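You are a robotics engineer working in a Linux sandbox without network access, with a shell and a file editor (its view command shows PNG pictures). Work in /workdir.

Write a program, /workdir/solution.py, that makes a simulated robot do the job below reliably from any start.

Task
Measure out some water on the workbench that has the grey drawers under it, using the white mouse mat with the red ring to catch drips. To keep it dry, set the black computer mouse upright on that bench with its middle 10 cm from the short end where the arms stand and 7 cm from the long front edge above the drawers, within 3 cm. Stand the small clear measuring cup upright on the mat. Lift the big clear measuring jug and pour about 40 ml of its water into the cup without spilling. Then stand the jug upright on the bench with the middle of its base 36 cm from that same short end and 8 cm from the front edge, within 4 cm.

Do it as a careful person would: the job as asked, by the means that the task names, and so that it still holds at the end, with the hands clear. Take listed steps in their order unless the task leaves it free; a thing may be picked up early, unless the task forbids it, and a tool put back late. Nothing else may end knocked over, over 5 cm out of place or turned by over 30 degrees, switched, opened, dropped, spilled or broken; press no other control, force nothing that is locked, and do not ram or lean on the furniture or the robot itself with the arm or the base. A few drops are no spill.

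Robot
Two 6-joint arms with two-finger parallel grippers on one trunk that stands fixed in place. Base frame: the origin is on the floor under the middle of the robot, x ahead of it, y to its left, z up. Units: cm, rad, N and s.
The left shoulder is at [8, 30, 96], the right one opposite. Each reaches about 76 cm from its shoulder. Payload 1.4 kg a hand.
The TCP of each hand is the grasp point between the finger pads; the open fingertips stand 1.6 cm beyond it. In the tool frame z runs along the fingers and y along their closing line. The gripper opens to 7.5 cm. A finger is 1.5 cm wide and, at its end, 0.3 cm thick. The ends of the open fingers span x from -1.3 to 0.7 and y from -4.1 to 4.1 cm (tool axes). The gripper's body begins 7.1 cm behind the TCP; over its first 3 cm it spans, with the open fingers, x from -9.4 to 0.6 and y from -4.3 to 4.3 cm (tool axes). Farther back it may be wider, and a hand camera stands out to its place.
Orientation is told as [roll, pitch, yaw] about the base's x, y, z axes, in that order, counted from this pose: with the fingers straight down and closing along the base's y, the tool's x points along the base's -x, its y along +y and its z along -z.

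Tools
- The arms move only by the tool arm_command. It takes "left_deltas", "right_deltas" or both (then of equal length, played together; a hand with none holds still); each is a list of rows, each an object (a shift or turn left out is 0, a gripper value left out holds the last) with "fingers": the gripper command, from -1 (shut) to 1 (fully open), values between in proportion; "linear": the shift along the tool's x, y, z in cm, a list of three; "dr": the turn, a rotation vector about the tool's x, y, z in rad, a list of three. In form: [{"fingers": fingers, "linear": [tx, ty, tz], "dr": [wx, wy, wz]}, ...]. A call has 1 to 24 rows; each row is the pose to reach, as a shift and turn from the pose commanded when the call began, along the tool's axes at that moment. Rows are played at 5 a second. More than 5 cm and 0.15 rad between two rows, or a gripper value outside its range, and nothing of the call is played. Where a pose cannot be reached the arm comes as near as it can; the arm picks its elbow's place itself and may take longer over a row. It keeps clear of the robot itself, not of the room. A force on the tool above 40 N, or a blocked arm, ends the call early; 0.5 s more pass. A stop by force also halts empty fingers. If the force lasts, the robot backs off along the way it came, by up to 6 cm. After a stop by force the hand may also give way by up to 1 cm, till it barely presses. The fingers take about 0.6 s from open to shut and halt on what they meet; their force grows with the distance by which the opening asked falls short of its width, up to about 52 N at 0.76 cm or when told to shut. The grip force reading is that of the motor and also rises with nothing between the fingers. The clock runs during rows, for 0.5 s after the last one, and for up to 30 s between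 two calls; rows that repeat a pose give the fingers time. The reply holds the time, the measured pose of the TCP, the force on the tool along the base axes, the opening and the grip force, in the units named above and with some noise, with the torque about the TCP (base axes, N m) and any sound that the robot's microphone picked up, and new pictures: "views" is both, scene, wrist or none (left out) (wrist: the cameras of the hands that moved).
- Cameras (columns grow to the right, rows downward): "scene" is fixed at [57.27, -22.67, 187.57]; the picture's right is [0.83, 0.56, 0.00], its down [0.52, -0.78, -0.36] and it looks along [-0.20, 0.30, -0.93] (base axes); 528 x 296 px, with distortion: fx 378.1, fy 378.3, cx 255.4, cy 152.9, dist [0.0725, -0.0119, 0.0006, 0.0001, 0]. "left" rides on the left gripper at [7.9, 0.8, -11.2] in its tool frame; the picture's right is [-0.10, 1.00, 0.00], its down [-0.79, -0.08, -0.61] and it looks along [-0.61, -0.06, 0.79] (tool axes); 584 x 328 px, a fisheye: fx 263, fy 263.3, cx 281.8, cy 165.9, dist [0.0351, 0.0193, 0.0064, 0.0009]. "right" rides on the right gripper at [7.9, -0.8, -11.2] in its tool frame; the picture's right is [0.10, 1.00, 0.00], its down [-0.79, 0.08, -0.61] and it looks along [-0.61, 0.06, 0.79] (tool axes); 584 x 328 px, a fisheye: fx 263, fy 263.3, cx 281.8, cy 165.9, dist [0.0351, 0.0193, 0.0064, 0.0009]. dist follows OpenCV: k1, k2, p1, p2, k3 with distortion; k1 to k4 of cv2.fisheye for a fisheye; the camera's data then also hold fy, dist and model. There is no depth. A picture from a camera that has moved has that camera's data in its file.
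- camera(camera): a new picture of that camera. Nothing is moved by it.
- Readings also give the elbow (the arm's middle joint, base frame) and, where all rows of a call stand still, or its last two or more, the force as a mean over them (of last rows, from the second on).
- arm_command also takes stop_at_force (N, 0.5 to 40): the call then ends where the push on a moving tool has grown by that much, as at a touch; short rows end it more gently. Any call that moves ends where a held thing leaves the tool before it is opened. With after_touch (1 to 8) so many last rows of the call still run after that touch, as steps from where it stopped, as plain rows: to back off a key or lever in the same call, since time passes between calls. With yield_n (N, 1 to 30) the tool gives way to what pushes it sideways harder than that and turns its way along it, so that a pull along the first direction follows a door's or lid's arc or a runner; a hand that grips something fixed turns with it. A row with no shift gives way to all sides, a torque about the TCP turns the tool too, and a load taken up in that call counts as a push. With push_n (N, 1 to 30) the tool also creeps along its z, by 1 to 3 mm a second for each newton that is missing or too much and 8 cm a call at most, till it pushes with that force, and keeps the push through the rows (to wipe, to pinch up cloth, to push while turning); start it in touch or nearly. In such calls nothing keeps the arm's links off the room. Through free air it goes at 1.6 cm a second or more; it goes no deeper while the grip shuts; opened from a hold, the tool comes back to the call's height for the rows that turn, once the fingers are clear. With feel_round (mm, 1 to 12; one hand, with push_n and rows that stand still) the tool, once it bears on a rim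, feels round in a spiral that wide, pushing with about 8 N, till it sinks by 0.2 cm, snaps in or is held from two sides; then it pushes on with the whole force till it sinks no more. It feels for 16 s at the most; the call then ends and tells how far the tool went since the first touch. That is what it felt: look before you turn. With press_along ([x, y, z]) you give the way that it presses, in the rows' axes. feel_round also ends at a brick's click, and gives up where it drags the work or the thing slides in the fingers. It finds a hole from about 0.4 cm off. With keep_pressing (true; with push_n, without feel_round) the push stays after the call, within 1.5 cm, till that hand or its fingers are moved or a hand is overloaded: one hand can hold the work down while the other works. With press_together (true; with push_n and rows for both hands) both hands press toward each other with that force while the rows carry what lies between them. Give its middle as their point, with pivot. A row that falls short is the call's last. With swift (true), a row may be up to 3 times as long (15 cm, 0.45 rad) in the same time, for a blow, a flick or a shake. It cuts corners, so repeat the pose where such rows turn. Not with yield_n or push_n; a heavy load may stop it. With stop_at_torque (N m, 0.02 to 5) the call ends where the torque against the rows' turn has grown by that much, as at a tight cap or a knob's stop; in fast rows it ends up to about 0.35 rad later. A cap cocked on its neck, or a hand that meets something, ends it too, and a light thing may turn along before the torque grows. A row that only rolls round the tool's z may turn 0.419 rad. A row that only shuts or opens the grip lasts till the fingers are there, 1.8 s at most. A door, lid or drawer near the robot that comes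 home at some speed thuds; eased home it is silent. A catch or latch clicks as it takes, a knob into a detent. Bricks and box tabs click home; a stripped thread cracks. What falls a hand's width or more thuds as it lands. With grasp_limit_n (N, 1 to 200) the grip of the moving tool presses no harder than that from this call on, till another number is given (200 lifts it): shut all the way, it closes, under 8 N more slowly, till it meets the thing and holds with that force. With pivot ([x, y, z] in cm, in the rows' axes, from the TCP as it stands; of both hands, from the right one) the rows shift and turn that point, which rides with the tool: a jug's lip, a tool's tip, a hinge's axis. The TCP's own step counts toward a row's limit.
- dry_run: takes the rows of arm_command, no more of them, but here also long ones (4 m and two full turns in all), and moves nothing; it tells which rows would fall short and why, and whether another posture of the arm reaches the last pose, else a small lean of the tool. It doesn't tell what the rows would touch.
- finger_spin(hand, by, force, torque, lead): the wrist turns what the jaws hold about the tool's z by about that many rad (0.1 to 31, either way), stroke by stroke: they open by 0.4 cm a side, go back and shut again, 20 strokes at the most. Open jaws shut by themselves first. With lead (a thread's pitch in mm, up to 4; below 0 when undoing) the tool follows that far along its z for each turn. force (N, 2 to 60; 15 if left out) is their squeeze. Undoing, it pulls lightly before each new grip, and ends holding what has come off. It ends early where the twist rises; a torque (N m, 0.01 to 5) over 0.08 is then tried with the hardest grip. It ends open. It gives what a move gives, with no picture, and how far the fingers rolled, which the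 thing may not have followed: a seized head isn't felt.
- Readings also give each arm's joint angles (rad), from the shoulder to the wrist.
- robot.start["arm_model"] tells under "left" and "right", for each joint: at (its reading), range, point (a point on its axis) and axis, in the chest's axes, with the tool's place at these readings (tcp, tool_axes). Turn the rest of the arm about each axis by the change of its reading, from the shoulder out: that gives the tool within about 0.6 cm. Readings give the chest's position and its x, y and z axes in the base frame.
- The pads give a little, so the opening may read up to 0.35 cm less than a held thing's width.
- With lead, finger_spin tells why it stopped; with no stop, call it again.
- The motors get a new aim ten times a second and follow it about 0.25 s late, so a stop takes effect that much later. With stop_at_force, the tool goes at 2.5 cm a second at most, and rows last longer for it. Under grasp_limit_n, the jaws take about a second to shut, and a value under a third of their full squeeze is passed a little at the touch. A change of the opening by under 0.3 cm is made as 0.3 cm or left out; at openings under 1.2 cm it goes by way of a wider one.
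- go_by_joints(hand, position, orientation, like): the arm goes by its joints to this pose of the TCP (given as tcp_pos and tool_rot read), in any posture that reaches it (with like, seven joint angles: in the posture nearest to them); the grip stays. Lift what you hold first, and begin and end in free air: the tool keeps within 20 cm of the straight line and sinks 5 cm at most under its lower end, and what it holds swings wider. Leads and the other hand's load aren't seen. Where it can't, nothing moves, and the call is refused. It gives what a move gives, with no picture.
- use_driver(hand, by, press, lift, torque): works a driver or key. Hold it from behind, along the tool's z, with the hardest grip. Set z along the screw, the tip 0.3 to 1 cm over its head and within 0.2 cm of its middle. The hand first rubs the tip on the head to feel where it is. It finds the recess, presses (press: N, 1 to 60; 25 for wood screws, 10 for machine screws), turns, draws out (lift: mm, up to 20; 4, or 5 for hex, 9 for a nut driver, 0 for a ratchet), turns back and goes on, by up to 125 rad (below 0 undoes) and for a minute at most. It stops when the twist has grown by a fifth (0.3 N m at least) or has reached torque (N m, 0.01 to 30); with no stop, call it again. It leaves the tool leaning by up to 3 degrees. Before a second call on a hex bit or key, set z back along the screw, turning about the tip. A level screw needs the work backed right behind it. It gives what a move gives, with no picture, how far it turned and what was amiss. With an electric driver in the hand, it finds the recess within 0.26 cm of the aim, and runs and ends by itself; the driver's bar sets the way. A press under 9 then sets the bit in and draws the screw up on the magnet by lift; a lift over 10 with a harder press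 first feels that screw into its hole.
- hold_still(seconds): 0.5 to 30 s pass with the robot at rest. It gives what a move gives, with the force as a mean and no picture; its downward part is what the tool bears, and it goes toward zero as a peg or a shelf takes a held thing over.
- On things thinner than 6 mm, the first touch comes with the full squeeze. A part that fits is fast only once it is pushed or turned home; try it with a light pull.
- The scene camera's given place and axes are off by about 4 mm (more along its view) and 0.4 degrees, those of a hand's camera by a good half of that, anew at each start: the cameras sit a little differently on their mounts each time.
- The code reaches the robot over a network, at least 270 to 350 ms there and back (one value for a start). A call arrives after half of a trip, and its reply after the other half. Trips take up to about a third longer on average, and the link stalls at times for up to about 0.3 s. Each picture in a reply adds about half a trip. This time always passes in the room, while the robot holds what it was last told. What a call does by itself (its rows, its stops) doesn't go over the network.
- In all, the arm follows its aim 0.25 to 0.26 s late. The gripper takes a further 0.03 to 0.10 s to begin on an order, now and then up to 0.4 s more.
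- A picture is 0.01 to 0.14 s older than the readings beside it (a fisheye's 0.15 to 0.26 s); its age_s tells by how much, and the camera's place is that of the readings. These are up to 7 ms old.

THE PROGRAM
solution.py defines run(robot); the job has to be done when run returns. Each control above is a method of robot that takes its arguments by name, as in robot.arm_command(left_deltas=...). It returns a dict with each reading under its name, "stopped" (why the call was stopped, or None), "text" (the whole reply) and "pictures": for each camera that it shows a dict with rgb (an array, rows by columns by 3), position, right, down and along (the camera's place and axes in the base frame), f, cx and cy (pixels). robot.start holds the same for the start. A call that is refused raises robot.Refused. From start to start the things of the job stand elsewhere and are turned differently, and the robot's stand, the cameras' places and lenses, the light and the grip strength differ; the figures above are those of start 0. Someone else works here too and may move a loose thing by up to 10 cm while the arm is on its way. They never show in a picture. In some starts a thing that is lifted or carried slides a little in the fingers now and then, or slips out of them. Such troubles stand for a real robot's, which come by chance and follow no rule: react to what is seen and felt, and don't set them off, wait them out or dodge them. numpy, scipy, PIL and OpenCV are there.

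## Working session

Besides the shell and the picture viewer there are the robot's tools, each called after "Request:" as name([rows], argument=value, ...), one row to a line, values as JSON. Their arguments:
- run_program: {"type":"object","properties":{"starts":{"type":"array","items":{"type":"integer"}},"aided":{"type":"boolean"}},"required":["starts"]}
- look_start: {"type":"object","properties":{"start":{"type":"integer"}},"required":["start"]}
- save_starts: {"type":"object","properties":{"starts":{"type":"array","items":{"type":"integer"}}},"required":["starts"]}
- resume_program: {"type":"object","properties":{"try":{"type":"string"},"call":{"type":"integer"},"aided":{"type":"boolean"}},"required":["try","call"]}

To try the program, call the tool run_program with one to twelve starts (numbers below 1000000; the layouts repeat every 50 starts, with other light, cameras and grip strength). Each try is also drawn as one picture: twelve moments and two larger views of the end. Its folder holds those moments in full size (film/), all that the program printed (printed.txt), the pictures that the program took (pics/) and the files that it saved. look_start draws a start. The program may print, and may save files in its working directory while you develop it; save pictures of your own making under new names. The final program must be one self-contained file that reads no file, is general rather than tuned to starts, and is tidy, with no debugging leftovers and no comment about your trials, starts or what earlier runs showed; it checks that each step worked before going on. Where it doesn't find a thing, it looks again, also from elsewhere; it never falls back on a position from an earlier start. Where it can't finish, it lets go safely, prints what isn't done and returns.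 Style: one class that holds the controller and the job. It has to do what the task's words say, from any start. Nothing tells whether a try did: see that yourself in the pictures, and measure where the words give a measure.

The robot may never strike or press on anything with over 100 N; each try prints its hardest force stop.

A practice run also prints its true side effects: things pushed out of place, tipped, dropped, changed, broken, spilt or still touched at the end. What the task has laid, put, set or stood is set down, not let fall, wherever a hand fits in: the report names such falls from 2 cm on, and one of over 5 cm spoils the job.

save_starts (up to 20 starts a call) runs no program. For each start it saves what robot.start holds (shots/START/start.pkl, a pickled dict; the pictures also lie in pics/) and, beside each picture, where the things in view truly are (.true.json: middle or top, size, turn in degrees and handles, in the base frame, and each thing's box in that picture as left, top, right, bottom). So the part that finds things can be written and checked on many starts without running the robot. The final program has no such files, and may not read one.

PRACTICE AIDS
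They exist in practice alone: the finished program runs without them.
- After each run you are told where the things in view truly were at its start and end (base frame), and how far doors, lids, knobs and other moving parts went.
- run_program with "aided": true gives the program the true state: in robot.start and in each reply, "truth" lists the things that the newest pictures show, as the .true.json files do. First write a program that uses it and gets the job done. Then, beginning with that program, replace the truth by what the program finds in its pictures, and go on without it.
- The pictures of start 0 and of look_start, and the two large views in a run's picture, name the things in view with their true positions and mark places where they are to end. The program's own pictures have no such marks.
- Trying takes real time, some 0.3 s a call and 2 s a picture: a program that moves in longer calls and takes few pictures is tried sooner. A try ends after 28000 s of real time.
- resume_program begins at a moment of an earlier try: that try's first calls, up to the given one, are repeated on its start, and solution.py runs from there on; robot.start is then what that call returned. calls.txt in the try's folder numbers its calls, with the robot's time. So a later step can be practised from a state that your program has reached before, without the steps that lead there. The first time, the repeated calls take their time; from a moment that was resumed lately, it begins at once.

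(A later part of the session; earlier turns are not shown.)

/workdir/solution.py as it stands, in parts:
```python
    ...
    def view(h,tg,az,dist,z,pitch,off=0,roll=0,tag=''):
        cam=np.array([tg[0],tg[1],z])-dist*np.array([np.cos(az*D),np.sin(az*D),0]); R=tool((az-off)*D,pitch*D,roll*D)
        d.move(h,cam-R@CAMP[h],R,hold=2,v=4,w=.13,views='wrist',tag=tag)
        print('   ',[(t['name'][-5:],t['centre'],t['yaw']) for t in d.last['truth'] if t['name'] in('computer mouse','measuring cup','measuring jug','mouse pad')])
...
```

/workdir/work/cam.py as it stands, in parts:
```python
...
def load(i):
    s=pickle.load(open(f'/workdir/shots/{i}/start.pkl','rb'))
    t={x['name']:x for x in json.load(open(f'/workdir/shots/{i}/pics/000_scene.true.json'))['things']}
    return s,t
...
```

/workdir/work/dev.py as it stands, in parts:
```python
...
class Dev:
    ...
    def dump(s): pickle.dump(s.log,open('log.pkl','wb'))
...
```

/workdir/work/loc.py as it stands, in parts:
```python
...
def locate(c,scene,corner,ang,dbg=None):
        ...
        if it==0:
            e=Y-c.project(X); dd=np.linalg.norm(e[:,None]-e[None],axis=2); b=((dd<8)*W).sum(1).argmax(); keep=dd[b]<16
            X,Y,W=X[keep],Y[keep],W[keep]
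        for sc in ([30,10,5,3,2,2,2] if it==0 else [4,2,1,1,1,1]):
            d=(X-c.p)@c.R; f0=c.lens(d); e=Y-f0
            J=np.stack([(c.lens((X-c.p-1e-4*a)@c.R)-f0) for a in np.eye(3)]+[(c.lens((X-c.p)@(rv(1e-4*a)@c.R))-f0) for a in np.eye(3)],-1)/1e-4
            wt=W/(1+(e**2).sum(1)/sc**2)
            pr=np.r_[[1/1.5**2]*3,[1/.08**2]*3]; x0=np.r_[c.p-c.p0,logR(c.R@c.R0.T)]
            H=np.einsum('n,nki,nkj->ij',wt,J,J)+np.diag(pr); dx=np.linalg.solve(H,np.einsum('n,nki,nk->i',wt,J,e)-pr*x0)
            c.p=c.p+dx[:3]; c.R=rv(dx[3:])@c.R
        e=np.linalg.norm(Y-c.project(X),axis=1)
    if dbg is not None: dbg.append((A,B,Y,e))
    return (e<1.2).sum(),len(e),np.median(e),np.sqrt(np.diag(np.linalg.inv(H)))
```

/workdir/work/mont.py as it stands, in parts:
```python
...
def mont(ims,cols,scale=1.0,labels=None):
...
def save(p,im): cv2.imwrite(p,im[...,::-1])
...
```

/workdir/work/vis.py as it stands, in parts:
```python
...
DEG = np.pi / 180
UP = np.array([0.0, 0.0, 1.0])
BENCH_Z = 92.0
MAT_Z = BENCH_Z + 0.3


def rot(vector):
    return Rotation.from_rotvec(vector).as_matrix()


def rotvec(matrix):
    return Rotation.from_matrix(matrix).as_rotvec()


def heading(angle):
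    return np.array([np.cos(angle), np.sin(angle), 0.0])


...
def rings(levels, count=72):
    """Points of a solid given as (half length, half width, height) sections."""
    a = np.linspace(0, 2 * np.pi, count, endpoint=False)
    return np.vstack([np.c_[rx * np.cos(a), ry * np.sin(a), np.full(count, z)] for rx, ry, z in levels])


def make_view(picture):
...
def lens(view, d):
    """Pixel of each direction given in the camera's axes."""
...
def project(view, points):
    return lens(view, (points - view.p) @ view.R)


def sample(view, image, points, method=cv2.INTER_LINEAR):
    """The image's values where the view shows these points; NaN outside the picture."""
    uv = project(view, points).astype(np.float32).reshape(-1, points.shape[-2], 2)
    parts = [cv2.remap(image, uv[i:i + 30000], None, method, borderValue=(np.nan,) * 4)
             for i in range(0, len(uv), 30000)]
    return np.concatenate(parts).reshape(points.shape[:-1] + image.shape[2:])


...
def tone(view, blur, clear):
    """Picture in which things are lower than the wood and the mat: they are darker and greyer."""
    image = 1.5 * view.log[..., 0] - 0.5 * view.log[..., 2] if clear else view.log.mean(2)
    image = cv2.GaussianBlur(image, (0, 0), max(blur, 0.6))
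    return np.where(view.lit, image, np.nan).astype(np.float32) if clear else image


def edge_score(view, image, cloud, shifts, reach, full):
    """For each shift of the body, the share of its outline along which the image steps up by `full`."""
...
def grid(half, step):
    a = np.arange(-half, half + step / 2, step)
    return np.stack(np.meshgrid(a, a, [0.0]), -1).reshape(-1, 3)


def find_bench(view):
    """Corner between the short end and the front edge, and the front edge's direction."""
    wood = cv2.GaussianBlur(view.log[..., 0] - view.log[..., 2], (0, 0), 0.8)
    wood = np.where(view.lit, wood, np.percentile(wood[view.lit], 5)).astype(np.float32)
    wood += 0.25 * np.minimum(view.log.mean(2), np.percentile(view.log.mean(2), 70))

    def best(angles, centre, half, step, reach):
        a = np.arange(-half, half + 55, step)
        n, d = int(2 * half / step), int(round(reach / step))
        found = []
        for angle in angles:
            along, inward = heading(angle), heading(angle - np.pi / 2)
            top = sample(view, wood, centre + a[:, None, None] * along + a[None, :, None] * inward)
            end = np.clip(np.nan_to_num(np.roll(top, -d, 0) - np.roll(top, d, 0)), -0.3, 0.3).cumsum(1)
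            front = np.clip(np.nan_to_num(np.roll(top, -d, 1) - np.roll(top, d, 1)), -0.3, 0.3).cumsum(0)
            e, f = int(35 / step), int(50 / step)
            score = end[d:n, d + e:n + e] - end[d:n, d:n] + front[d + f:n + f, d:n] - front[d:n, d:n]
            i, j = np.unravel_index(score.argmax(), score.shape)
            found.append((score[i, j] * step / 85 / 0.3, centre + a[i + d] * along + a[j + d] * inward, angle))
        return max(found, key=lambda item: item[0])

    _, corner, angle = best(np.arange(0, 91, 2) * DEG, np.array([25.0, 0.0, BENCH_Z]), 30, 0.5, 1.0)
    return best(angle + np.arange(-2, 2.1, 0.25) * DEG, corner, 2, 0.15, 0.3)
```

View /workdir/work/a.png

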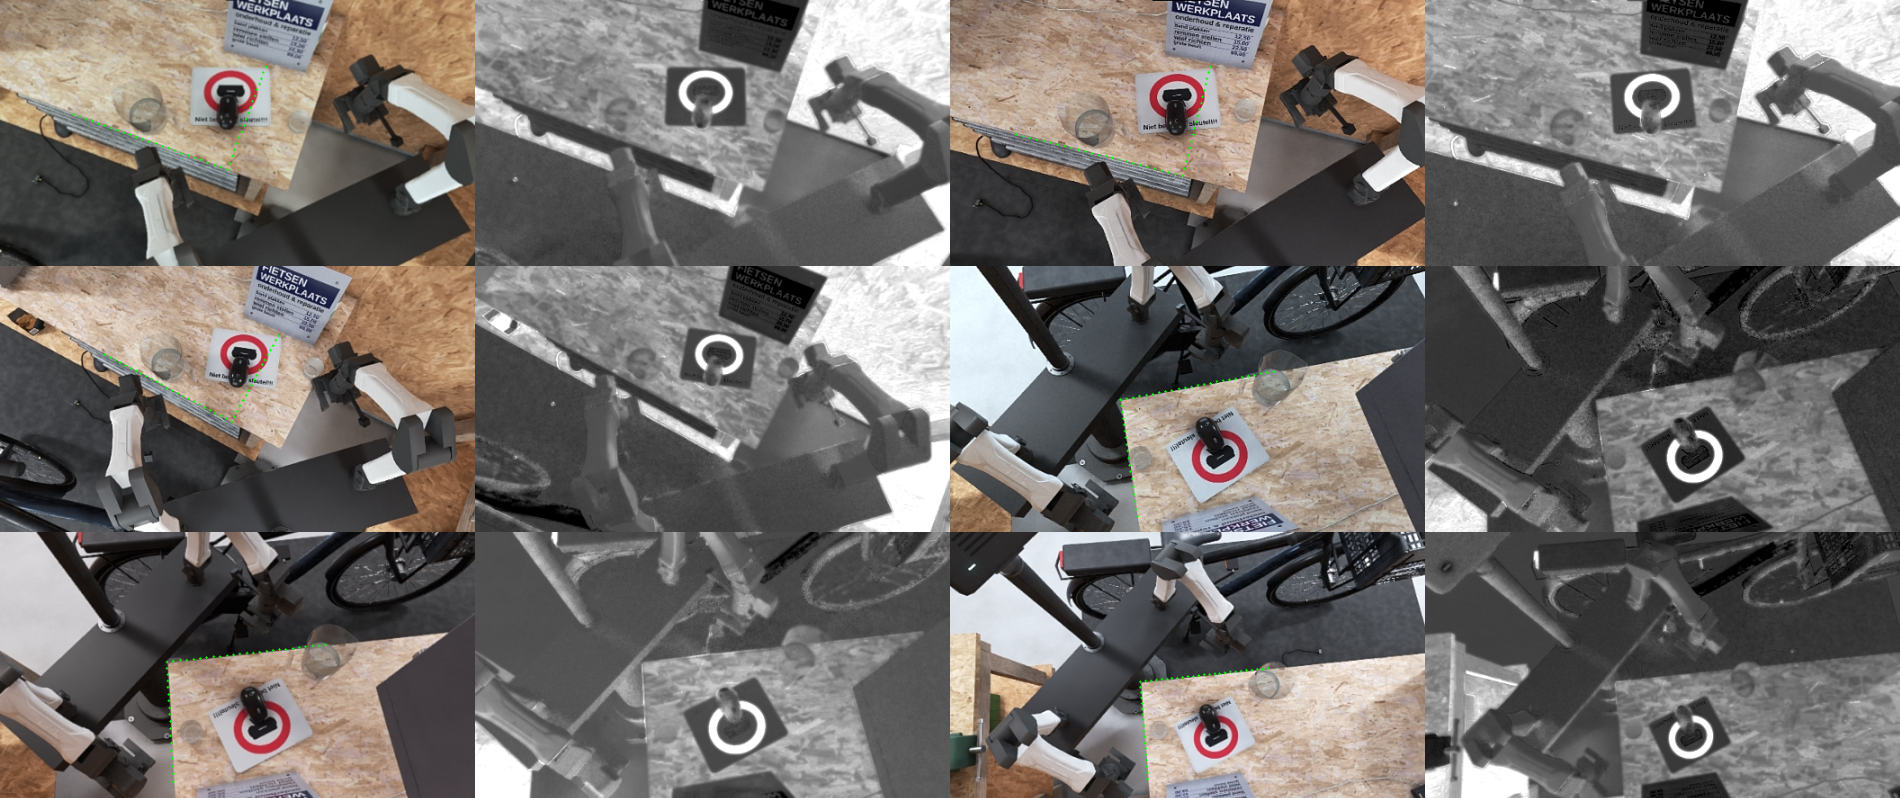

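```bash
cd /workdir/work; cat > tv2.py <<'E'
from vis import *; from cam import load; from mont import *
np.set_printoptions(precision=2,suppress=True,linewidth=200)
U=heading(45*DEG);V=heading(-45*DEG)
def tcorner(t):
    m=np.array(t['workbench right end']['top']); return m-np.array([36.1,4.9,92])+np.array([20.5,0.7,92])
if __name__=='__main__':
    ims=[];lab=[]
    for i in range(50):
        S,t=load(i); v=make_view(S['pictures']['scene']); c=tcorner(t)
        print(i,((v.p-c)@np.array([U,V,UP]).T).round(),c[:2],np.array(t['workbench']['centre'][:2]),end=' | ' if i%3<2 else '\n')
        if i in (0,4,8,9,17,21,22,26,30,36,46,48):
            a=np.arange(-10,60,.15);b=np.arange(45,-12,-.15)
            im=np.nan_to_num(sample(v,v.rgb.astype(np.float32),c+a[None,:,None]*U+b[:,None,None]*V,cv2.INTER_CUBIC)).clip(0,255).astype(np.uint8)
            im[::8,67]=(0,255,0); im[300,::8]=(0,255,0)
            ims.append(im);lab.append(i)
    save('a.png',mont(ims,4,1,lab))
E
python tv2.py
```

```text
0 [ 9. 43. 96.] [20.5  0.7] [113.1  50.6] | 1 [14. 42. 96.] [20.5  0.7] [113.1  50.6] | 2 [ 12.  18. 101.] [20.5  0.7] [113.1  50.6]
3 [ 8. -7. 99.] [20.5  0.7] [113.1  50.6] | 4 [ 10. -12.  94.] [20.5 -6.3] [113.1  43.5] | 5 [ 13.   9. 103.] [20.5  0.7] [113.1  50.6]
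6 [ 27.   3. 104.] [20.5  0.7] [113.1  50.6] | 7 [ 26.   8. 101.] [20.5  0.7] [113.1  50.6] | 8 [  4. -10.  98.] [20.5  0.7] [113.1  50.6]
9 [-11.   8.  97.] [20.5  0.7] [113.1  50.6] | 10 [38. 16. 99.] [20.5  0.7] [113.1  50.6] | 11 [ 27.  16. 102.] [20.5  0.7] [113.1  50.6]
12 [ -2.  30. 100.] [20.5  0.7] [113.1  50.6] | 13 [ 39.  23. 101.] [20.5  0.7] [113.1  50.6] | 14 [10. 42. 96.] [20.5  0.7] [113.1  50.6]
15 [-2. 22. 99.] [20.5  0.7] [113.1  50.6] | 16 [-24.  -3. 128.] [20.5  0.7] [113.1  50.6] | 17 [-0. -8. 98.] [20.5  0.7] [113.1  50.6]
18 [-4.  0. 98.] [20.5  0.7] [113.1  50.6] | 19 [-11.  -2. 133.] [20.5  0.7] [113.1  50.6] | 20 [-7. 11. 98.] [20.5  0.7] [113.1  50.6]
21 [ 29.  -6. 101.] [20.5  0.7] [113.1  50.6] | 22 [ 11. -10.  99.] [20.5 -6.3] [113.1  43.5] | 23 [-7.  3. 98.] [20.5  0.7] [113.1  50.6]
24 [ 24.  21. 101.] [20.5  0.7] [113.1  50.6] | 25 [46.  2. 97.] [20.5  0.7] [113.1  50.6] | 26 [ 16. -19.  97.] [20.5  0.7] [113.1  50.6]
27 [-1. -4. 99.] [20.5  0.7] [113.1  50.6] | 28 [ 26.  21. 101.] [20.5  0.7] [113.1  50.6] | 29 [ 20.  20. 103.] [20.5  0.7] [113.1  50.6]
30 [ 21. -18.  98.] [20.5  0.7] [113.1  50.6] | 31 [ 23. -23.  96.] [20.5  0.7] [113.1  50.6] | 32 [ 14. -16.  97.] [20.5  0.7] [113.1  50.6]
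33 [-3. 32. 97.] [20.5  0.7] [113.1  50.6] | 34 [ 24.  22. 101.] [20.5  0.7] [113.1  50.6] | 35 [ 14.  30. 101.] [20.5  0.7] [113.1  50.6]
36 [-10.   5.  97.] [20.5  0.7] [113.1  50.6] | 37 [-5.  5. 98.] [20.5  0.7] [113.1  50.6] | 38 [ 12.  19. 100.] [20.5  0.7] [113.1  50.6]
39 [10. 33. 94.] [20.5 -6.3] [113.1  43.5] | 40 [15. 42. 96.] [20.5  0.7] [113.1  50.6] | 41 [15. 46. 94.] [20.5  0.7] [113.1  50.6]
42 [ 30.  19. 101.] [20.5  0.7] [113.1  50.6] | 43 [ 18.  22. 101.] [20.5  0.7] [113.1  50.6] | 44 [  5.  18. 102.] [20.5  0.7] [113.1  50.6]
45 [11. -9. 99.] [20.5  0.7] [113.1  50.6] | 46 [ 47.   2. 101.] [20.5  0.7] [113.1  50.6] | 47 [-4. 30. 97.] [20.5  0.7] [113.1  50.6]
48 [-9. -6. 97.] [20.5  0.7] [113.1  50.6] | 49 [ 27.   6. 101.] [20.5  0.7] [113.1  50.6] | 
```

View /workdir/work/a.png

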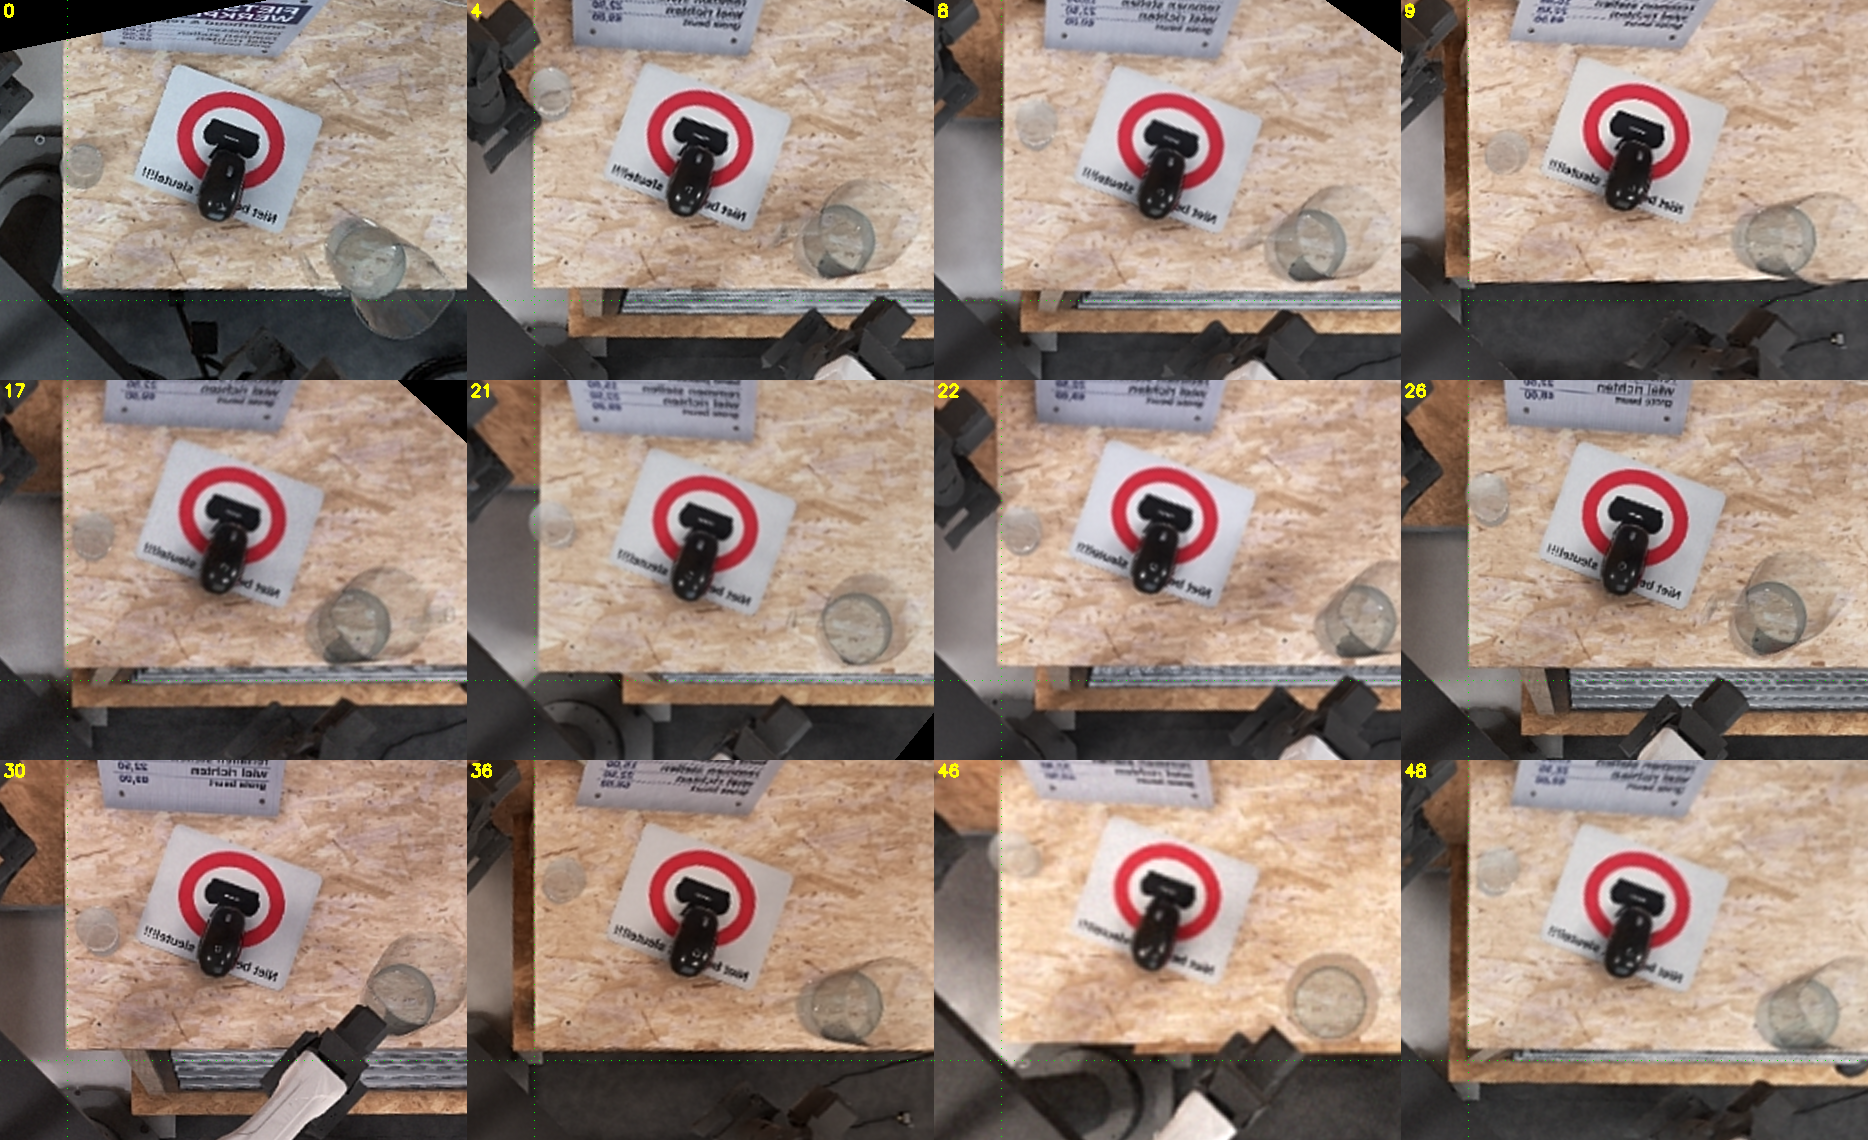

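View /workdir/start0/pics/000_scene.png

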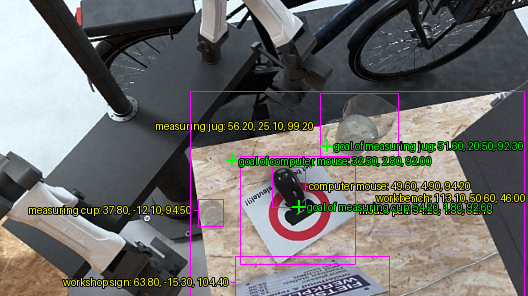

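```bash
cd /workdir; ls start0/pics pics; cat start0/pics/000_scene.json | head -c 1500; python -c "
import json
j=json.load(open('shots/0/pics/000_scene.true.json'))
print({k:v for k,v in j.items() if k!='things'})
for t in j['things']: print(t)"
```

```text
pics:

start0/pics:
000_left.json
000_left.png
000_right.json
000_right.png
000_scene.json
000_scene.png
{"position": [57.27, -22.67, 187.57], "right": [0.8309, 0.5564, 0.0], "down": [0.5191, -0.7752, -0.3601], "along": [-0.2004, 0.2992, -0.9329], "f": 378.1, "cx": 255.4, "cy": 152.9, "fy": 378.3, "dist": [0.0725, -0.0119, 0.0006, 0.0001, 0], "model": "radial", "age_s": 0.042}{'time_s': 0.0}
{'name': 'computer mouse', 'centre': [49.6, 4.9, 94.2], 'size': [5.8, 10.5, 3.8], 'yaw': -117.0, 'tilt': 0, 'foot_top_z': [92.3, 96.0], 'box': [272, 167, 305, 207]}
{'name': 'workbench right end', 'top': [36.1, 4.9, 92.0], 'size': [24.0, 10.0], 'yaw': -135.0}
{'name': 'measuring cup', 'centre': [37.8, -12.1, 94.5], 'size': [6.2, 6.0, 5.0], 'yaw': -133.0, 'tilt': 0, 'foot_top_z': [92.0, 97.0], 'box': [198, 199, 223, 226]}
{'name': 'mouse pad', 'centre': [54.2, 1.8, 92.1], 'size': [23.7, 18.7, 0.3], 'yaw': -115.0, 'tilt': 0, 'foot_top_z': [92.0, 92.3], 'box': [240, 156, 355, 264]}
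{'name': 'measuring jug', 'centre': [56.2, 25.1, 99.2], 'size': [17.3, 12.0, 14.5], 'yaw': -135.0, 'tilt': 0, 'foot_top_z': [92.0, 106.5], 'handles': [[50.6, 19.4, 100.0]], 'box': [320, 93, 398, 157]}
{'name': 'workbench', 'centre': [113.1, 50.6, 46.0], 'size': [201.4, 61.4, 92.0], 'yaw': -135.0, 'tilt': 0, 'foot_top_z': [0.0, 92.0], 'box': [190, 91, 524, 311]}
{'name': 'workshop sign', 'centre': [63.8, -15.3, 104.4], 'size': [26.2, 0.3, 26.2], 'yaw': -132.0, 'tilt': 19, 'foot_top_z': [92.0, 116.8], 'box': [235, 256, 389, 307]}
```

```bash
cd /workdir/work
python - <<'E'
s=open('vis.py').read()
i=s.index('def find_bench')
s=s[:i]+'''def top_view(view, image, origin, angle, a, b):
    """The image laid flat at the origin's height: rows along `angle`, columns to the right of it."""
    return sample(view, image, origin + a[:, None, None] * heading(angle) + b[None, :, None] * heading(angle - 90 * DEG))


def find_mat(view):
    """How well a red ring fits, and the middle and the long axis of the white mat that bears it."""
    red = np.clip(view.log[..., 0] - view.log[..., 1] - 0.45, 0, 0.4) * view.lit * 2.5
    a, b = np.arange(10, 100, 0.5), np.arange(-50, 50, 0.5)
    top = np.nan_to_num(top_view(view, red.astype(np.float32), MAT_Z * UP, 0, a, b))
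    r = np.linalg.norm(grid(10, 0.5), axis=1).reshape(41, 41)
    ring = abs(r - RING_RADIUS) < 0.7
    rest = (abs(r - RING_RADIUS) > 1.6) & (r < 10)
    fit = cv2.filter2D(top, -1, ring / ring.sum() - rest / rest.sum())
    i, j = np.unravel_index(fit.argmax(), fit.shape)
    centre = np.array([a[i], -b[j], MAT_Z])
    colour = cv2.GaussianBlur(view.log[..., 0] - view.log[..., 2], (0, 0), 1.0)
    angles = np.arange(-180, 0, 5) * DEG
    for half, step, reach in ((2.0, 0.5, 0.8), (0.6, 0.15, 0.35)):
        shifts = grid(half, step)
        scores = np.array([edge_score(view, colour, MAT @ rot(t * UP).T + centre, shifts, reach, 0.35) for t in angles])
        k, n = np.unravel_index(scores.argmax(), scores.shape)
        centre, angle = centre + shifts[n], angles[k]
        angles = angle + np.arange(-4, 4.1, 1) * DEG
    return fit[i, j], centre, angle


def find_bench(view, mat):
    """How well the top's outline fits, its corner between short end and front edge, and that edge's direction."""
    log = cv2.GaussianBlur(view.log, (0, 0), 0.7)
    looks = np.dstack([log.mean(2) / 0.45, (log[..., 0] - log[..., 2]) / 0.3])
    usual = np.nanmedian(sample(view, looks, mat + rings([(r, r, 0) for r in (16, 18, 20)])), 0)
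    wood = np.exp(-((looks - usual) ** 2).sum(2)).astype(np.float32)

    def best(angles, centre, half, step, reach):
        a = np.arange(-half - reach, half + 55, step)
        d = int(round(reach / step))
        n, short, long = int(2 * half / step) + d, int(35 / step), int(50 / step)
        found = []
        for angle in angles:
            top = top_view(view, wood, centre, angle, a, a)
            end = np.nan_to_num(np.roll(top, -d, 0) - np.roll(top, d, 0)).cumsum(1)
            front = np.nan_to_num(np.roll(top, -d, 1) - np.roll(top, d, 1)).cumsum(0)
            score = end[d:n, d + short:n + short] - end[d:n, d:n] + front[d + long:n + long, d:n] - front[d:n, d:n]
            i, j = np.unravel_index(score.argmax(), score.shape)
            corner = centre + a[i + d] * heading(angle) + a[j + d] * heading(angle - 90 * DEG)
            found.append((score[i, j] / (short + long), corner, angle))
        return max(found, key=lambda item: item[0])

    _, corner, angle = best(np.arange(0, 91, 2) * DEG, np.array([25.0, 0.0, BENCH_Z]), 30, 0.5, 1.0)
    return best(angle + np.arange(-2, 2.1, 0.25) * DEG, corner, 1.5, 0.15, 0.45)
'''
s=s.replace('''MAT_Z = BENCH_Z + 0.3
''','''MAT_Z = BENCH_Z + 0.3
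MAT_HALF = np.array([11.85, 9.35])
MAT = np.array([[x * MAT_HALF[0], y * MAT_HALF[1], 0] for x in (-1, 1) for y in (-1, 1)])
RING_RADIUS = 6.9
''')
open('vis.py','w').write(s)
E
cat > tv1.py <<'E'
from vis import *; from cam import load; from tv2 import *
import time
E=[]
for i in range(60):
    S,t=load(i); v=make_view(S['pictures']['scene']); t0=time.time()
    sm,m,am=find_mat(v)
    s,c,a=find_bench(v,m); ct=tcorner(t); dm=m-t['mouse pad']['centre']
    E.append([i,s,(c-ct-dm)@U,(c-ct-dm)@V,a/DEG-45,sm,dm@U,dm@V,am/DEG,time.time()-t0])
E=np.array(E); print(E.mean(0),'\n',E.std(0),'\n',E.min(0),'\n',E.max(0)); print(E[np.argsort(-np.hypot(E[:,2],E[:,3]-1.7))[:6]]); print(E[:,1].min())
E
python tv1.py
```

```text
[  29.5     0.66   -0.3     1.96    0.26    0.74   -0.04    0.03 -114.92    0.56] 
 [17.32  0.1   0.2   0.19  0.34  0.03  0.51  0.54  0.28  0.05] 
 [   0.      0.38   -0.65    1.56   -0.5     0.66   -1.2    -1.2  -115.      0.5 ] 
 [  59.      0.86    0.18    2.33    1.25    0.81    1.27    1.52 -114.      0.81]
[[   6.      0.65   -0.58    2.33    1.25    0.73   -0.57   -0.64 -114.      0.61]
 [  39.      0.65   -0.63    2.12    0.5     0.77    0.57   -0.57 -114.      0.51]
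 [  10.      0.67   -0.65    2.05    0.5     0.74   -0.6    -0.6  -115.      0.5 ]
 [  38.      0.65   -0.62    2.07    0.5     0.76    0.14    0.57 -114.      0.51]
 [  54.      0.6    -0.52    2.16    0.5     0.75    0.57    0.35 -115.      0.57]
 [  48.      0.66   -0.45    2.21    0.75    0.71    0.21   -0.28 -114.      0.55]]
0.3785843253135681
```

```bash
cd /workdir/work; cat >> vis.py <<'E'


def pixel_rays(view):
    """The direction of every pixel of a fisheye picture, in the camera's axes."""
    h, w = view.rgb.shape[:2]
    a = (np.stack(np.meshgrid(np.arange(w), np.arange(h)), -1) - view.c) / view.f
    r = np.linalg.norm(a, axis=-1) + 1e-9
    t = np.linspace(0, 1.6, 400)
    t = np.interp(r, t * np.polyval(np.r_[view.k[::-1], 1], t * t), t)
    return np.dstack([a * (np.sin(t) / r)[..., None], np.cos(t)])


def grain(image, mask, blur):
    """The fine pattern of an image within a mask."""
    weight = mask.astype(np.float32)
    image = np.where(mask, image, 0).astype(np.float32)
    fine, coarse = (cv2.GaussianBlur(image, (0, 0), s) / (cv2.GaussianBlur(weight, (0, 0), s) + 1e-4) for s in (blur, 6))
    return np.clip((fine - coarse) * weight, -0.1, 0.1)


def match_patches(drawn, seen, usable, size, reach):
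    """Rows of (x, y, x found, y found, likeness) for the patches of `drawn` that recur in `seen`."""
    seen = cv2.copyMakeBorder(seen, reach, reach, reach, reach, cv2.BORDER_CONSTANT)
    found = []
    for y in range(size, drawn.shape[0] - size, size):
        for x in range(size + 6, drawn.shape[1] - size - 6, size):
            patch = np.s_[y - size:y + size + 1, x - size:x + size + 1]
            if not usable[y, x] or usable[patch].mean() < 0.6:
                continue
            near = seen[y - size:y + size + 1 + 2 * reach, x - size:x + size + 1 + 2 * reach]
            fit = cv2.matchTemplate(near, drawn[patch], cv2.TM_CCOEFF_NORMED)
            _, peak, _, (i, j) = cv2.minMaxLoc(fit)
            if peak > 0.45 and 0 < i < 2 * reach and 0 < j < 2 * reach:
                di, dj = ((a - b) / (2 * (a + b - 2 * peak) - 1e-9)
                          for a, b in ((fit[j, i - 1], fit[j, i + 1]), (fit[j - 1, i], fit[j + 1, i])))
                found.append((x, y, x + i - reach + di, y + j - reach + dj, peak))
    return np.array(found).reshape(-1, 5)


def register(view, scene, surface):
    """Correct a hand view's pose by the bench's pattern in the scene view; return the pose's information matrix."""
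    rays, grey, pattern = pixel_rays(view), view.log.mean(2), scene.log.mean(2)
    pattern = np.where(scene.lit, pattern, np.nan).astype(np.float32)
    free = cv2.erode(view.lit.astype(np.uint8), np.ones((3, 3))) > 0
    p, R = view.p, view.R
    prior = np.repeat([1 / 1.5 ** 2, 1 / 0.08 ** 2], 3)
    trial = SimpleNamespace(**vars(view))
    for reach, blur, size in ((36, 1.6, 20), (10, 1.3, 14), (4, 1.0, 12), (3, 1.0, 12)):
        points, usable = surface(trial.p, rays @ trial.R.T)
        drawn = sample(scene, pattern, points, cv2.INTER_CUBIC)
        usable &= np.isfinite(drawn)
        found = match_patches(grain(drawn, usable, 0.7 * blur), grain(grey, free, blur), usable, size, reach)
        if len(found) < 8:
            return None
        slip = found[:, 2:4] - found[:, :2]
        apart = np.linalg.norm(slip[:, None] - slip, axis=2)
        found = found[apart[((apart < 8) * found[:, 4] ** 2).sum(1).argmax()] < 16]
        world = points[found[:, 1].astype(int), found[:, 0].astype(int)]
        for spread in (30, 10, 5, 3, 2, 2) if reach > 10 else (4, 2, 1, 1, 1):
            uv = project(trial, world)
            error = found[:, 2:4] - uv
            nudged = [lens(view, (world - trial.p - 1e-4 * e[:3]) @ rot(1e-4 * e[3:]) @ trial.R) for e in np.eye(6)]
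            jacobian = (np.stack(nudged, -1) - uv[..., None]) / 1e-4
            weight = found[:, 4] ** 2 / (1 + (error ** 2).sum(1) / spread ** 2)
            information = np.einsum("n,nki,nkj->ij", weight, jacobian, jacobian) + np.diag(prior)
            pull = np.einsum("n,nki,nk->i", weight, jacobian, error) - prior * np.r_[trial.p - p, rotvec(trial.R @ R.T)]
            step = np.linalg.solve(information, pull)
            trial.p, trial.R = trial.p + step[:3], rot(step[3:]) @ trial.R
    view.agree = int((np.linalg.norm(error, axis=1) < 1.2).sum())
    if view.agree < 25:
        return None
    view.p, view.R = trial.p, trial.R
    return information


def search(views, cloud, centre, half, step, angles=(0.0,), clear=True, full=0.2, allowed=None):
    """Best (score, place, angle) of a body standing within `half` of `centre`, by its outline in all views."""
    reach = max(0.25, 0.9 * step)
    images = [tone(v, 0.5 * reach * v.f[0] / np.linalg.norm(v.p - centre), clear) for v in views]
    places = centre + grid(half, step)
    if allowed is not None:
        places = places[allowed(places)]
    tiles = np.round((places - centre) / 9) @ [1000, 1, 0]
    best = (-1.0, centre, angles[0])
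    for tile in np.unique(tiles):
        batch = places[tiles == tile]
        middle = batch.mean(0)
        for angle in angles:
            body = cloud @ rot(angle * UP).T + middle
            scores = np.mean([edge_score(v, im, body, batch - middle, reach, full) for v, im in zip(views, images)], 0)
            if scores.max() > best[0]:
                best = (scores.max(), batch[scores.argmax()], angle)
    return best


MOUSE = rings([(5.0, 2.7, 0.0), (5.3, 2.95, 1.2), (4.8, 2.75, 2.3), (3.6, 2.1, 3.1), (1.8, 1.1, 3.7)])
CUP = rings([(2.5, 2.5, 0.0), (3.0, 3.0, 5.0)])
JUG = rings([(5.0, 5.0, 0.0), (6.0, 6.0, 14.5)])
E
cat > sv2.py <<'E'
import pickle,glob,os,time
from vis import *; from dev import T
np.set_printoptions(precision=2,suppress=True,linewidth=200)
def mk(S):
    sc=make_view(S['pictures']['scene']); _,m,am=find_mat(sc); _,c,a=find_bench(sc,m)
    def uv(P): return np.stack([(P-c)@heading(a),(P-c)@heading(a-90*DEG)],-1)
    def surface(p,d):
        down=np.minimum(d[...,2:],-1e-3)
        on=p+d*(MAT_Z-p[2])/down
        onmat=(abs(((on-m)@rot(am*UP))[...,:2])<MAT_HALF).all(-1,keepdims=True)
        P=np.where(onmat,on,p+d*(BENCH_Z-p[2])/down); q=uv(P)
        return P,(d[...,2]<-0.12)&(np.linalg.norm(P-p,axis=-1)<70)&(q>0.7).all(-1)&(q[...,1]<45)
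    return sc,m,am,c,a,uv,surface
def survey():
    if os.path.exists('sv2.pkl'): return pickle.load(open('sv2.pkl','rb'))
    out={}
    for run in sorted(glob.glob('/workdir/runs/010_*')):
        S=pickle.load(open(run+'/start.pkl','rb')); L=pickle.load(open(run+'/log.pkl','rb'))
        sc,m,am,c,a,uv,surface=mk(S); V={'scene':sc}; ag=[]
        for tag,cmd,r in L:
            for h,p in r.get('pictures',{}).items():
                if h=='scene' or tag=='prej': continue
                v=make_view(p); v.info=register(v,sc,surface); V[tag]=v; ag.append(getattr(v,'agree',-1))
        J=T(S,'measuring jug'); y=J['yaw']*DEG; dm=m-T(S,'mouse pad')['centre']; dm[2]=0
        f=lambda n,z:np.r_[T(S,n)['centre'][:2],z]+dm
        print(run,ag)
        out[int(run.split('start')[1])]=dict(V=V,mat=m,corner=c,ang=a,jug=f('measuring jug',92)-1.45*heading(y),hyaw=y,cup=f('measuring cup',92),mouse=f('computer mouse',92.3))
    pickle.dump(out,open('sv2.pkl','wb')); return out
if __name__=='__main__':
    SV=survey()
    for k,s in SV.items():
        V=s['V']; t0=time.time()
        onb=lambda P,m=2:((P-s['corner'])@heading(s['ang'])>m)&((P-s['corner'])@heading(s['ang']-90*DEG)>m)&((P-s['corner'])@heading(s['ang']-90*DEG)<45)
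        line=f'{k:2d} '
        for tags in (['scene'],['scene','m1'],['m2']):
            vs=[V[t] for t in tags]
            a,p,an=search(vs,MOUSE,s['mouse']+[3,-2,0],14,.8,np.arange(-90,90,20)*DEG,False,0.8)
            b,p,an=search(vs,MOUSE,p,1.2,.15,an+np.arange(-15,16,3)*DEG,False,0.8)
            line+=f"{a:.2f} {b:.2f} {((p-s['mouse'])@rot(-27*DEG*UP))[:2]} {an/DEG:.0f} |"
        print(line,round(time.time()-t0,1)); line='   cup '; t0=time.time()
        for tags in (['scene'],['scene','c1'],['c1'],['c2'],['c3']):
            vs=[V[t] for t in tags]
            a,p,an=search(vs,CUP,np.array([45,-5,92.]),25,.6,allowed=onb)
            b,p,an=search(vs,CUP,p,1,.1)
            line+=f"{a:.2f} {b:.2f} {(p-s['cup'])[:2]} |"
        print(line,round(time.time()-t0,1))
E
python sv2.py
```

```text
/workdir/runs/010_start1 [145, 237, 259, 222, 298, 150, 129, 76, 55]
/workdir/runs/010_start12 [147, 240, 249, 295, 339, 175, 169, 161, 98]
/workdir/runs/010_start13 [107, 153, 213, 259, 280, 100, 90, 67, 34]
/workdir/runs/010_start17 [131, 181, 262, 285, 239, 121, 142, 83, 84]
/workdir/runs/010_start22 [121, 178, 250, 315, 314, 154, 165, 120, 98]
/workdir/runs/010_start27 [139, 240, 293, 276, 330, 185, 153, 151, 83]
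/workdir/runs/010_start3 [117, 208, 259, 284, 279, 156, 159, 104, 84]
/workdir/runs/010_start39 [113, 171, 249, 240, 277, 144, 150, 122, 90]
/workdir/runs/010_start4 [118, 177, 219, 299, 288, 153, 165, 135, 109]
/workdir/runs/010_start5 [139, 217, 249, 270, 318, 168, 152, 116, 77]
/workdir/runs/010_start6 [146, 220, 295, 296, 330, 151, 153, 143, 81]
/workdir/runs/010_start7 [108, 177, 204, 243, 247, 113, 113, 78, 58]
 1 0.74 0.55 [-0.02  0.16] -27 |0.82 0.57 [-0.34  0.33] -18 |0.91 0.79 [-0.43  0.51] -16 | 0.9
   cup 0.84 0.65 [0.1 0. ] |0.80 0.70 [0.1 0. ] |0.81 0.75 [ 0.  -0.1] |0.74 0.69 [0. 0.] |0.63 0.58 [-0.2 -0.1] | 0.4
12 0.81 0.61 [-0.34 -0.  ] -27 |0.86 0.59 [-0.4   0.13] -21 |0.90 0.73 [-0.56  0.44] -16 | 0.9
   cup 0.83 0.63 [-0.3  -0.05] |0.81 0.68 [-0.2  -0.05] |0.79 0.74 [0.   0.05] |0.70 0.64 [-0.1  -0.05] |0.71 0.70 [0.   0.05] | 0.4
13 0.83 0.60 [-0.02  0.16] -24 |0.84 0.63 [-0.29  0.36] -18 |0.74 0.66 [-0.26 -0.81] -47 | 0.9
   cup 0.76 0.70 [16.75 -8.  ] |0.47 0.41 [16.75 -8.  ] |0.62 0.58 [-0.15  0.3 ] |0.77 0.72 [0.25 0.3 ] |0.88 0.89 [-0.05  0.1 ] | 0.3
17 0.74 0.55 [-0.4   0.13] -27 |0.82 0.57 [-0.41  0.35] -18 |0.76 0.46 [2.13 1.98] 24 | 0.9
   cup 0.89 0.63 [-0.4   0.15] |0.65 0.54 [-0.3   0.15] |0.55 0.44 [15.2   9.55] |0.81 0.77 [0.   0.15] |0.78 0.75 [-0.2   0.05] | 0.4
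22 0.77 0.59 [-0.54  0.06] -27 |0.83 0.59 [-0.54  0.4 ] -18 |0.74 0.48 [ 2.35 -2.73] -93 | 0.9
   cup 0.70 0.49 [-0.05  0.25] |0.70 0.57 [-0.15  0.25] |0.70 0.68 [-0.35 -0.05] |0.82 0.80 [-0.15  0.05] |0.90 0.89 [-0.15  0.05] | 0.4
27 0.74 0.58 [-0.47 -0.07] -27 |0.82 0.58 [-0.47  0.26] -18 |0.90 0.77 [-0.61  0.42] -18 | 0.9
   cup 0.77 0.56 [-0.35  0.05] |0.70 0.58 [-0.25  0.05] |0.65 0.61 [-0.15 -0.05] |0.60 0.52 [-0.25  0.05] |0.82 0.79 [-0.25 -0.05] | 0.3
 3 0.75 0.57 [-0.49  0.31] -24 |0.81 0.60 [-0.36  0.38] -21 |0.74 0.49 [ 2.48 -2.66] -96 | 0.9
   cup 0.65 0.53 [26.1 10.8] |0.51 0.43 [-0.1  0.1] |0.62 0.59 [0.  0.2] |0.68 0.67 [-0.1  0.1] |0.84 0.74 [-0.1  0. ] | 0.3
39 0.79 0.62 [-0.34 -0.  ] -24 |0.85 0.61 [-0.47  0.26] -18 |0.74 0.65 [-0.44 -0.79] -44 | 0.9
   cup 0.67 0.49 [-0.1 -0.2] |0.57 0.51 [-0.2 -0.2] |0.60 0.53 [-0.2 -0.2] |0.79 0.67 [ 0.1 -0.1] |0.67 0.67 [ 0.  -0.1] | 0.3
 4 0.76 0.61 [-0.4   0.13] -24 |0.82 0.63 [-0.47  0.26] -18 |0.73 0.48 [ 2.64 -2.98] -93 | 0.8
   cup 0.72 0.54 [15.7 -4.1] |0.47 0.36 [11.4 -4.4] |0.57 0.61 [0. 0.] |0.68 0.66 [0.2 0. ] |0.84 0.80 [ 0.  -0.2] | 0.3
 5 0.75 0.49 [-0.4   0.13] -24 |0.83 0.57 [-0.34  0.33] -18 |0.92 0.79 [-0.56  0.44] -18 | 0.8
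   cup 0.79 0.44 [-0.2  0.1] |0.76 0.55 [-0.1  0.2] |0.73 0.67 [-0.1  0.2] |0.88 0.82 [0.2 0.2] |0.60 0.43 [ 7.6 10.5] | 0.3
 6 0.78 0.58 [-0.2   0.07] -27 |0.84 0.59 [-0.34  0.33] -18 |0.74 0.49 [ 2.75 -2.86] -96 | 0.8
   cup 0.66 0.57 [0.25 0.05] |0.58 0.57 [0.25 0.05] |0.60 0.60 [ 0.05 -0.15] |0.72 0.68 [-0.05 -0.05] |0.87 0.85 [-0.05 -0.25] | 0.3
 7 0.77 0.48 [-0.4   0.13] -27 |0.83 0.53 [-0.54  0.4 ] -18 |0.74 0.49 [ 2.44 -2.69] -93 | 0.8
   cup 0.65 0.44 [12.65 15.6 ] |0.48 0.43 [0.35 0.5 ] |0.68 0.71 [0.05 0.1 ] |0.65 0.71 [-0.05  0.1 ] |0.87 0.86 [-0.05  0.2 ] | 0.3
```

```bash
cd /workdir/work; cat > tv3.py <<'E'
from sv2 import *; from mont import *
SV=survey()
R=rot(-27*DEG*UP)
a=np.arange(-7,7,.1);b=np.arange(-4.5,4.5,.1);zs=np.arange(0.1,4.6,.1)
G=np.stack(np.meshgrid(a,b,zs,indexing='ij'),-1)
acc={}
for k,s in SV.items():
    for t,v in s['V'].items():
        g=v.log.mean(2); hi=np.percentile(g,85)
        d=(1/(1+np.exp((g-(hi-0.85))*6))).astype(np.float32)
        x=sample(v,d,(G@R.T+s['mouse']).reshape(-1,len(zs),3)).reshape(G.shape[:3])
        acc.setdefault(t,[]).append(x)
O=np.nanmin([np.nanmean(x,0) if t!='scene' else np.nanpercentile(x,30,axis=0) for t,x in acc.items()],0)
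ims=[np.repeat((O[:,:,i]*255).astype(np.uint8)[...,None],3,2) for i in range(1,45,4)]
side=np.repeat((O[:,45,:]*255).astype(np.uint8)[...,None],3,2)
save('a.png',np.vstack([mont(ims+[side],12,1.6,[f'{z:.1f}' for z in zs[1::4]]+['s']),cv2.resize(mont([SV[k]['V']['m2'].rgb[::-1,::-1] for k in (1,17,22)],3),(1728,324))]))
for i in range(1,42,4):
    m=cv2.morphologyEx((O[:,:,i]>.5).astype(np.uint8),cv2.MORPH_OPEN,np.ones((5,5)))>0
    if m.any(): print(round(zs[i],1),a[m.any(1)][[0,-1]],b[m.any(0)][[0,-1]],[b[m[j]][[0,-1]] if m[j].any() else None for j in (35,55,70,85,105)])
E
python tv3.py 2>&1 | grep -v Warn
```

```text
  O=np.nanmin([np.nanmean(x,0) if t!='scene' else np.nanpercentile(x,30,axis=0) for t,x in acc.items()],0)
0.2 [-5.2  6.9] [-4.5  4.4] [array([-2.4,  2.3]), array([-1.2,  2.8]), array([-3.2,  3. ]), array([-4.5,  4.4]), array([-2.6,  2.2])]
0.6 [-5.2  6.6] [-4.5  4. ] [array([-2.4,  2.4]), array([-2.9,  2.9]), array([-3.1,  3. ]), array([-4.5,  3.5]), array([-2.5,  2.1])]
1.0 [-4.8  5.9] [-4.5  3.4] [array([-1.8,  2.1]), array([-2.9,  3. ]), array([-3.3,  3. ]), array([-2.9,  2.4]), array([-2.3,  1.9])]
1.4 [-4.8  4.8] [-3.  3.] [array([-2.5,  2.5]), array([-2.7,  3. ]), array([-2.9,  3. ]), array([-2.5,  2.3]), array([-2.1,  1.7])]
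1.8 [-4.4  4.1] [-2.9  2.9] [array([-2.3,  0.7]), array([-2.6,  2.9]), array([-2.7,  2.5]), array([-2.3,  2.2]), array([-1.6,  1.4])]
2.2 [-4.4  3.4] [-2.6  2.8] [array([-0.8,  0.7]), array([-2.6,  2.8]), array([-2.4,  2.4]), array([-2.1,  2. ]), None]
2.6 [-4.3  2.6] [-2.3  2.5] [array([-0.8,  0.8]), array([-2.3,  2.5]), array([-2.1,  2.2]), array([-1.8,  1.7]), None]
3.0 [-3.7  1.9] [-1.9  2.2] [array([-0.9, -0.1]), array([-1.9,  2.2]), array([-1.2,  1.9]), array([-0.7,  1.3]), None]
3.4 [-1.6  0.5] [-0.6  1.2] [None, array([0.4, 1. ]), array([-0.3,  0.9]), None, None]
```

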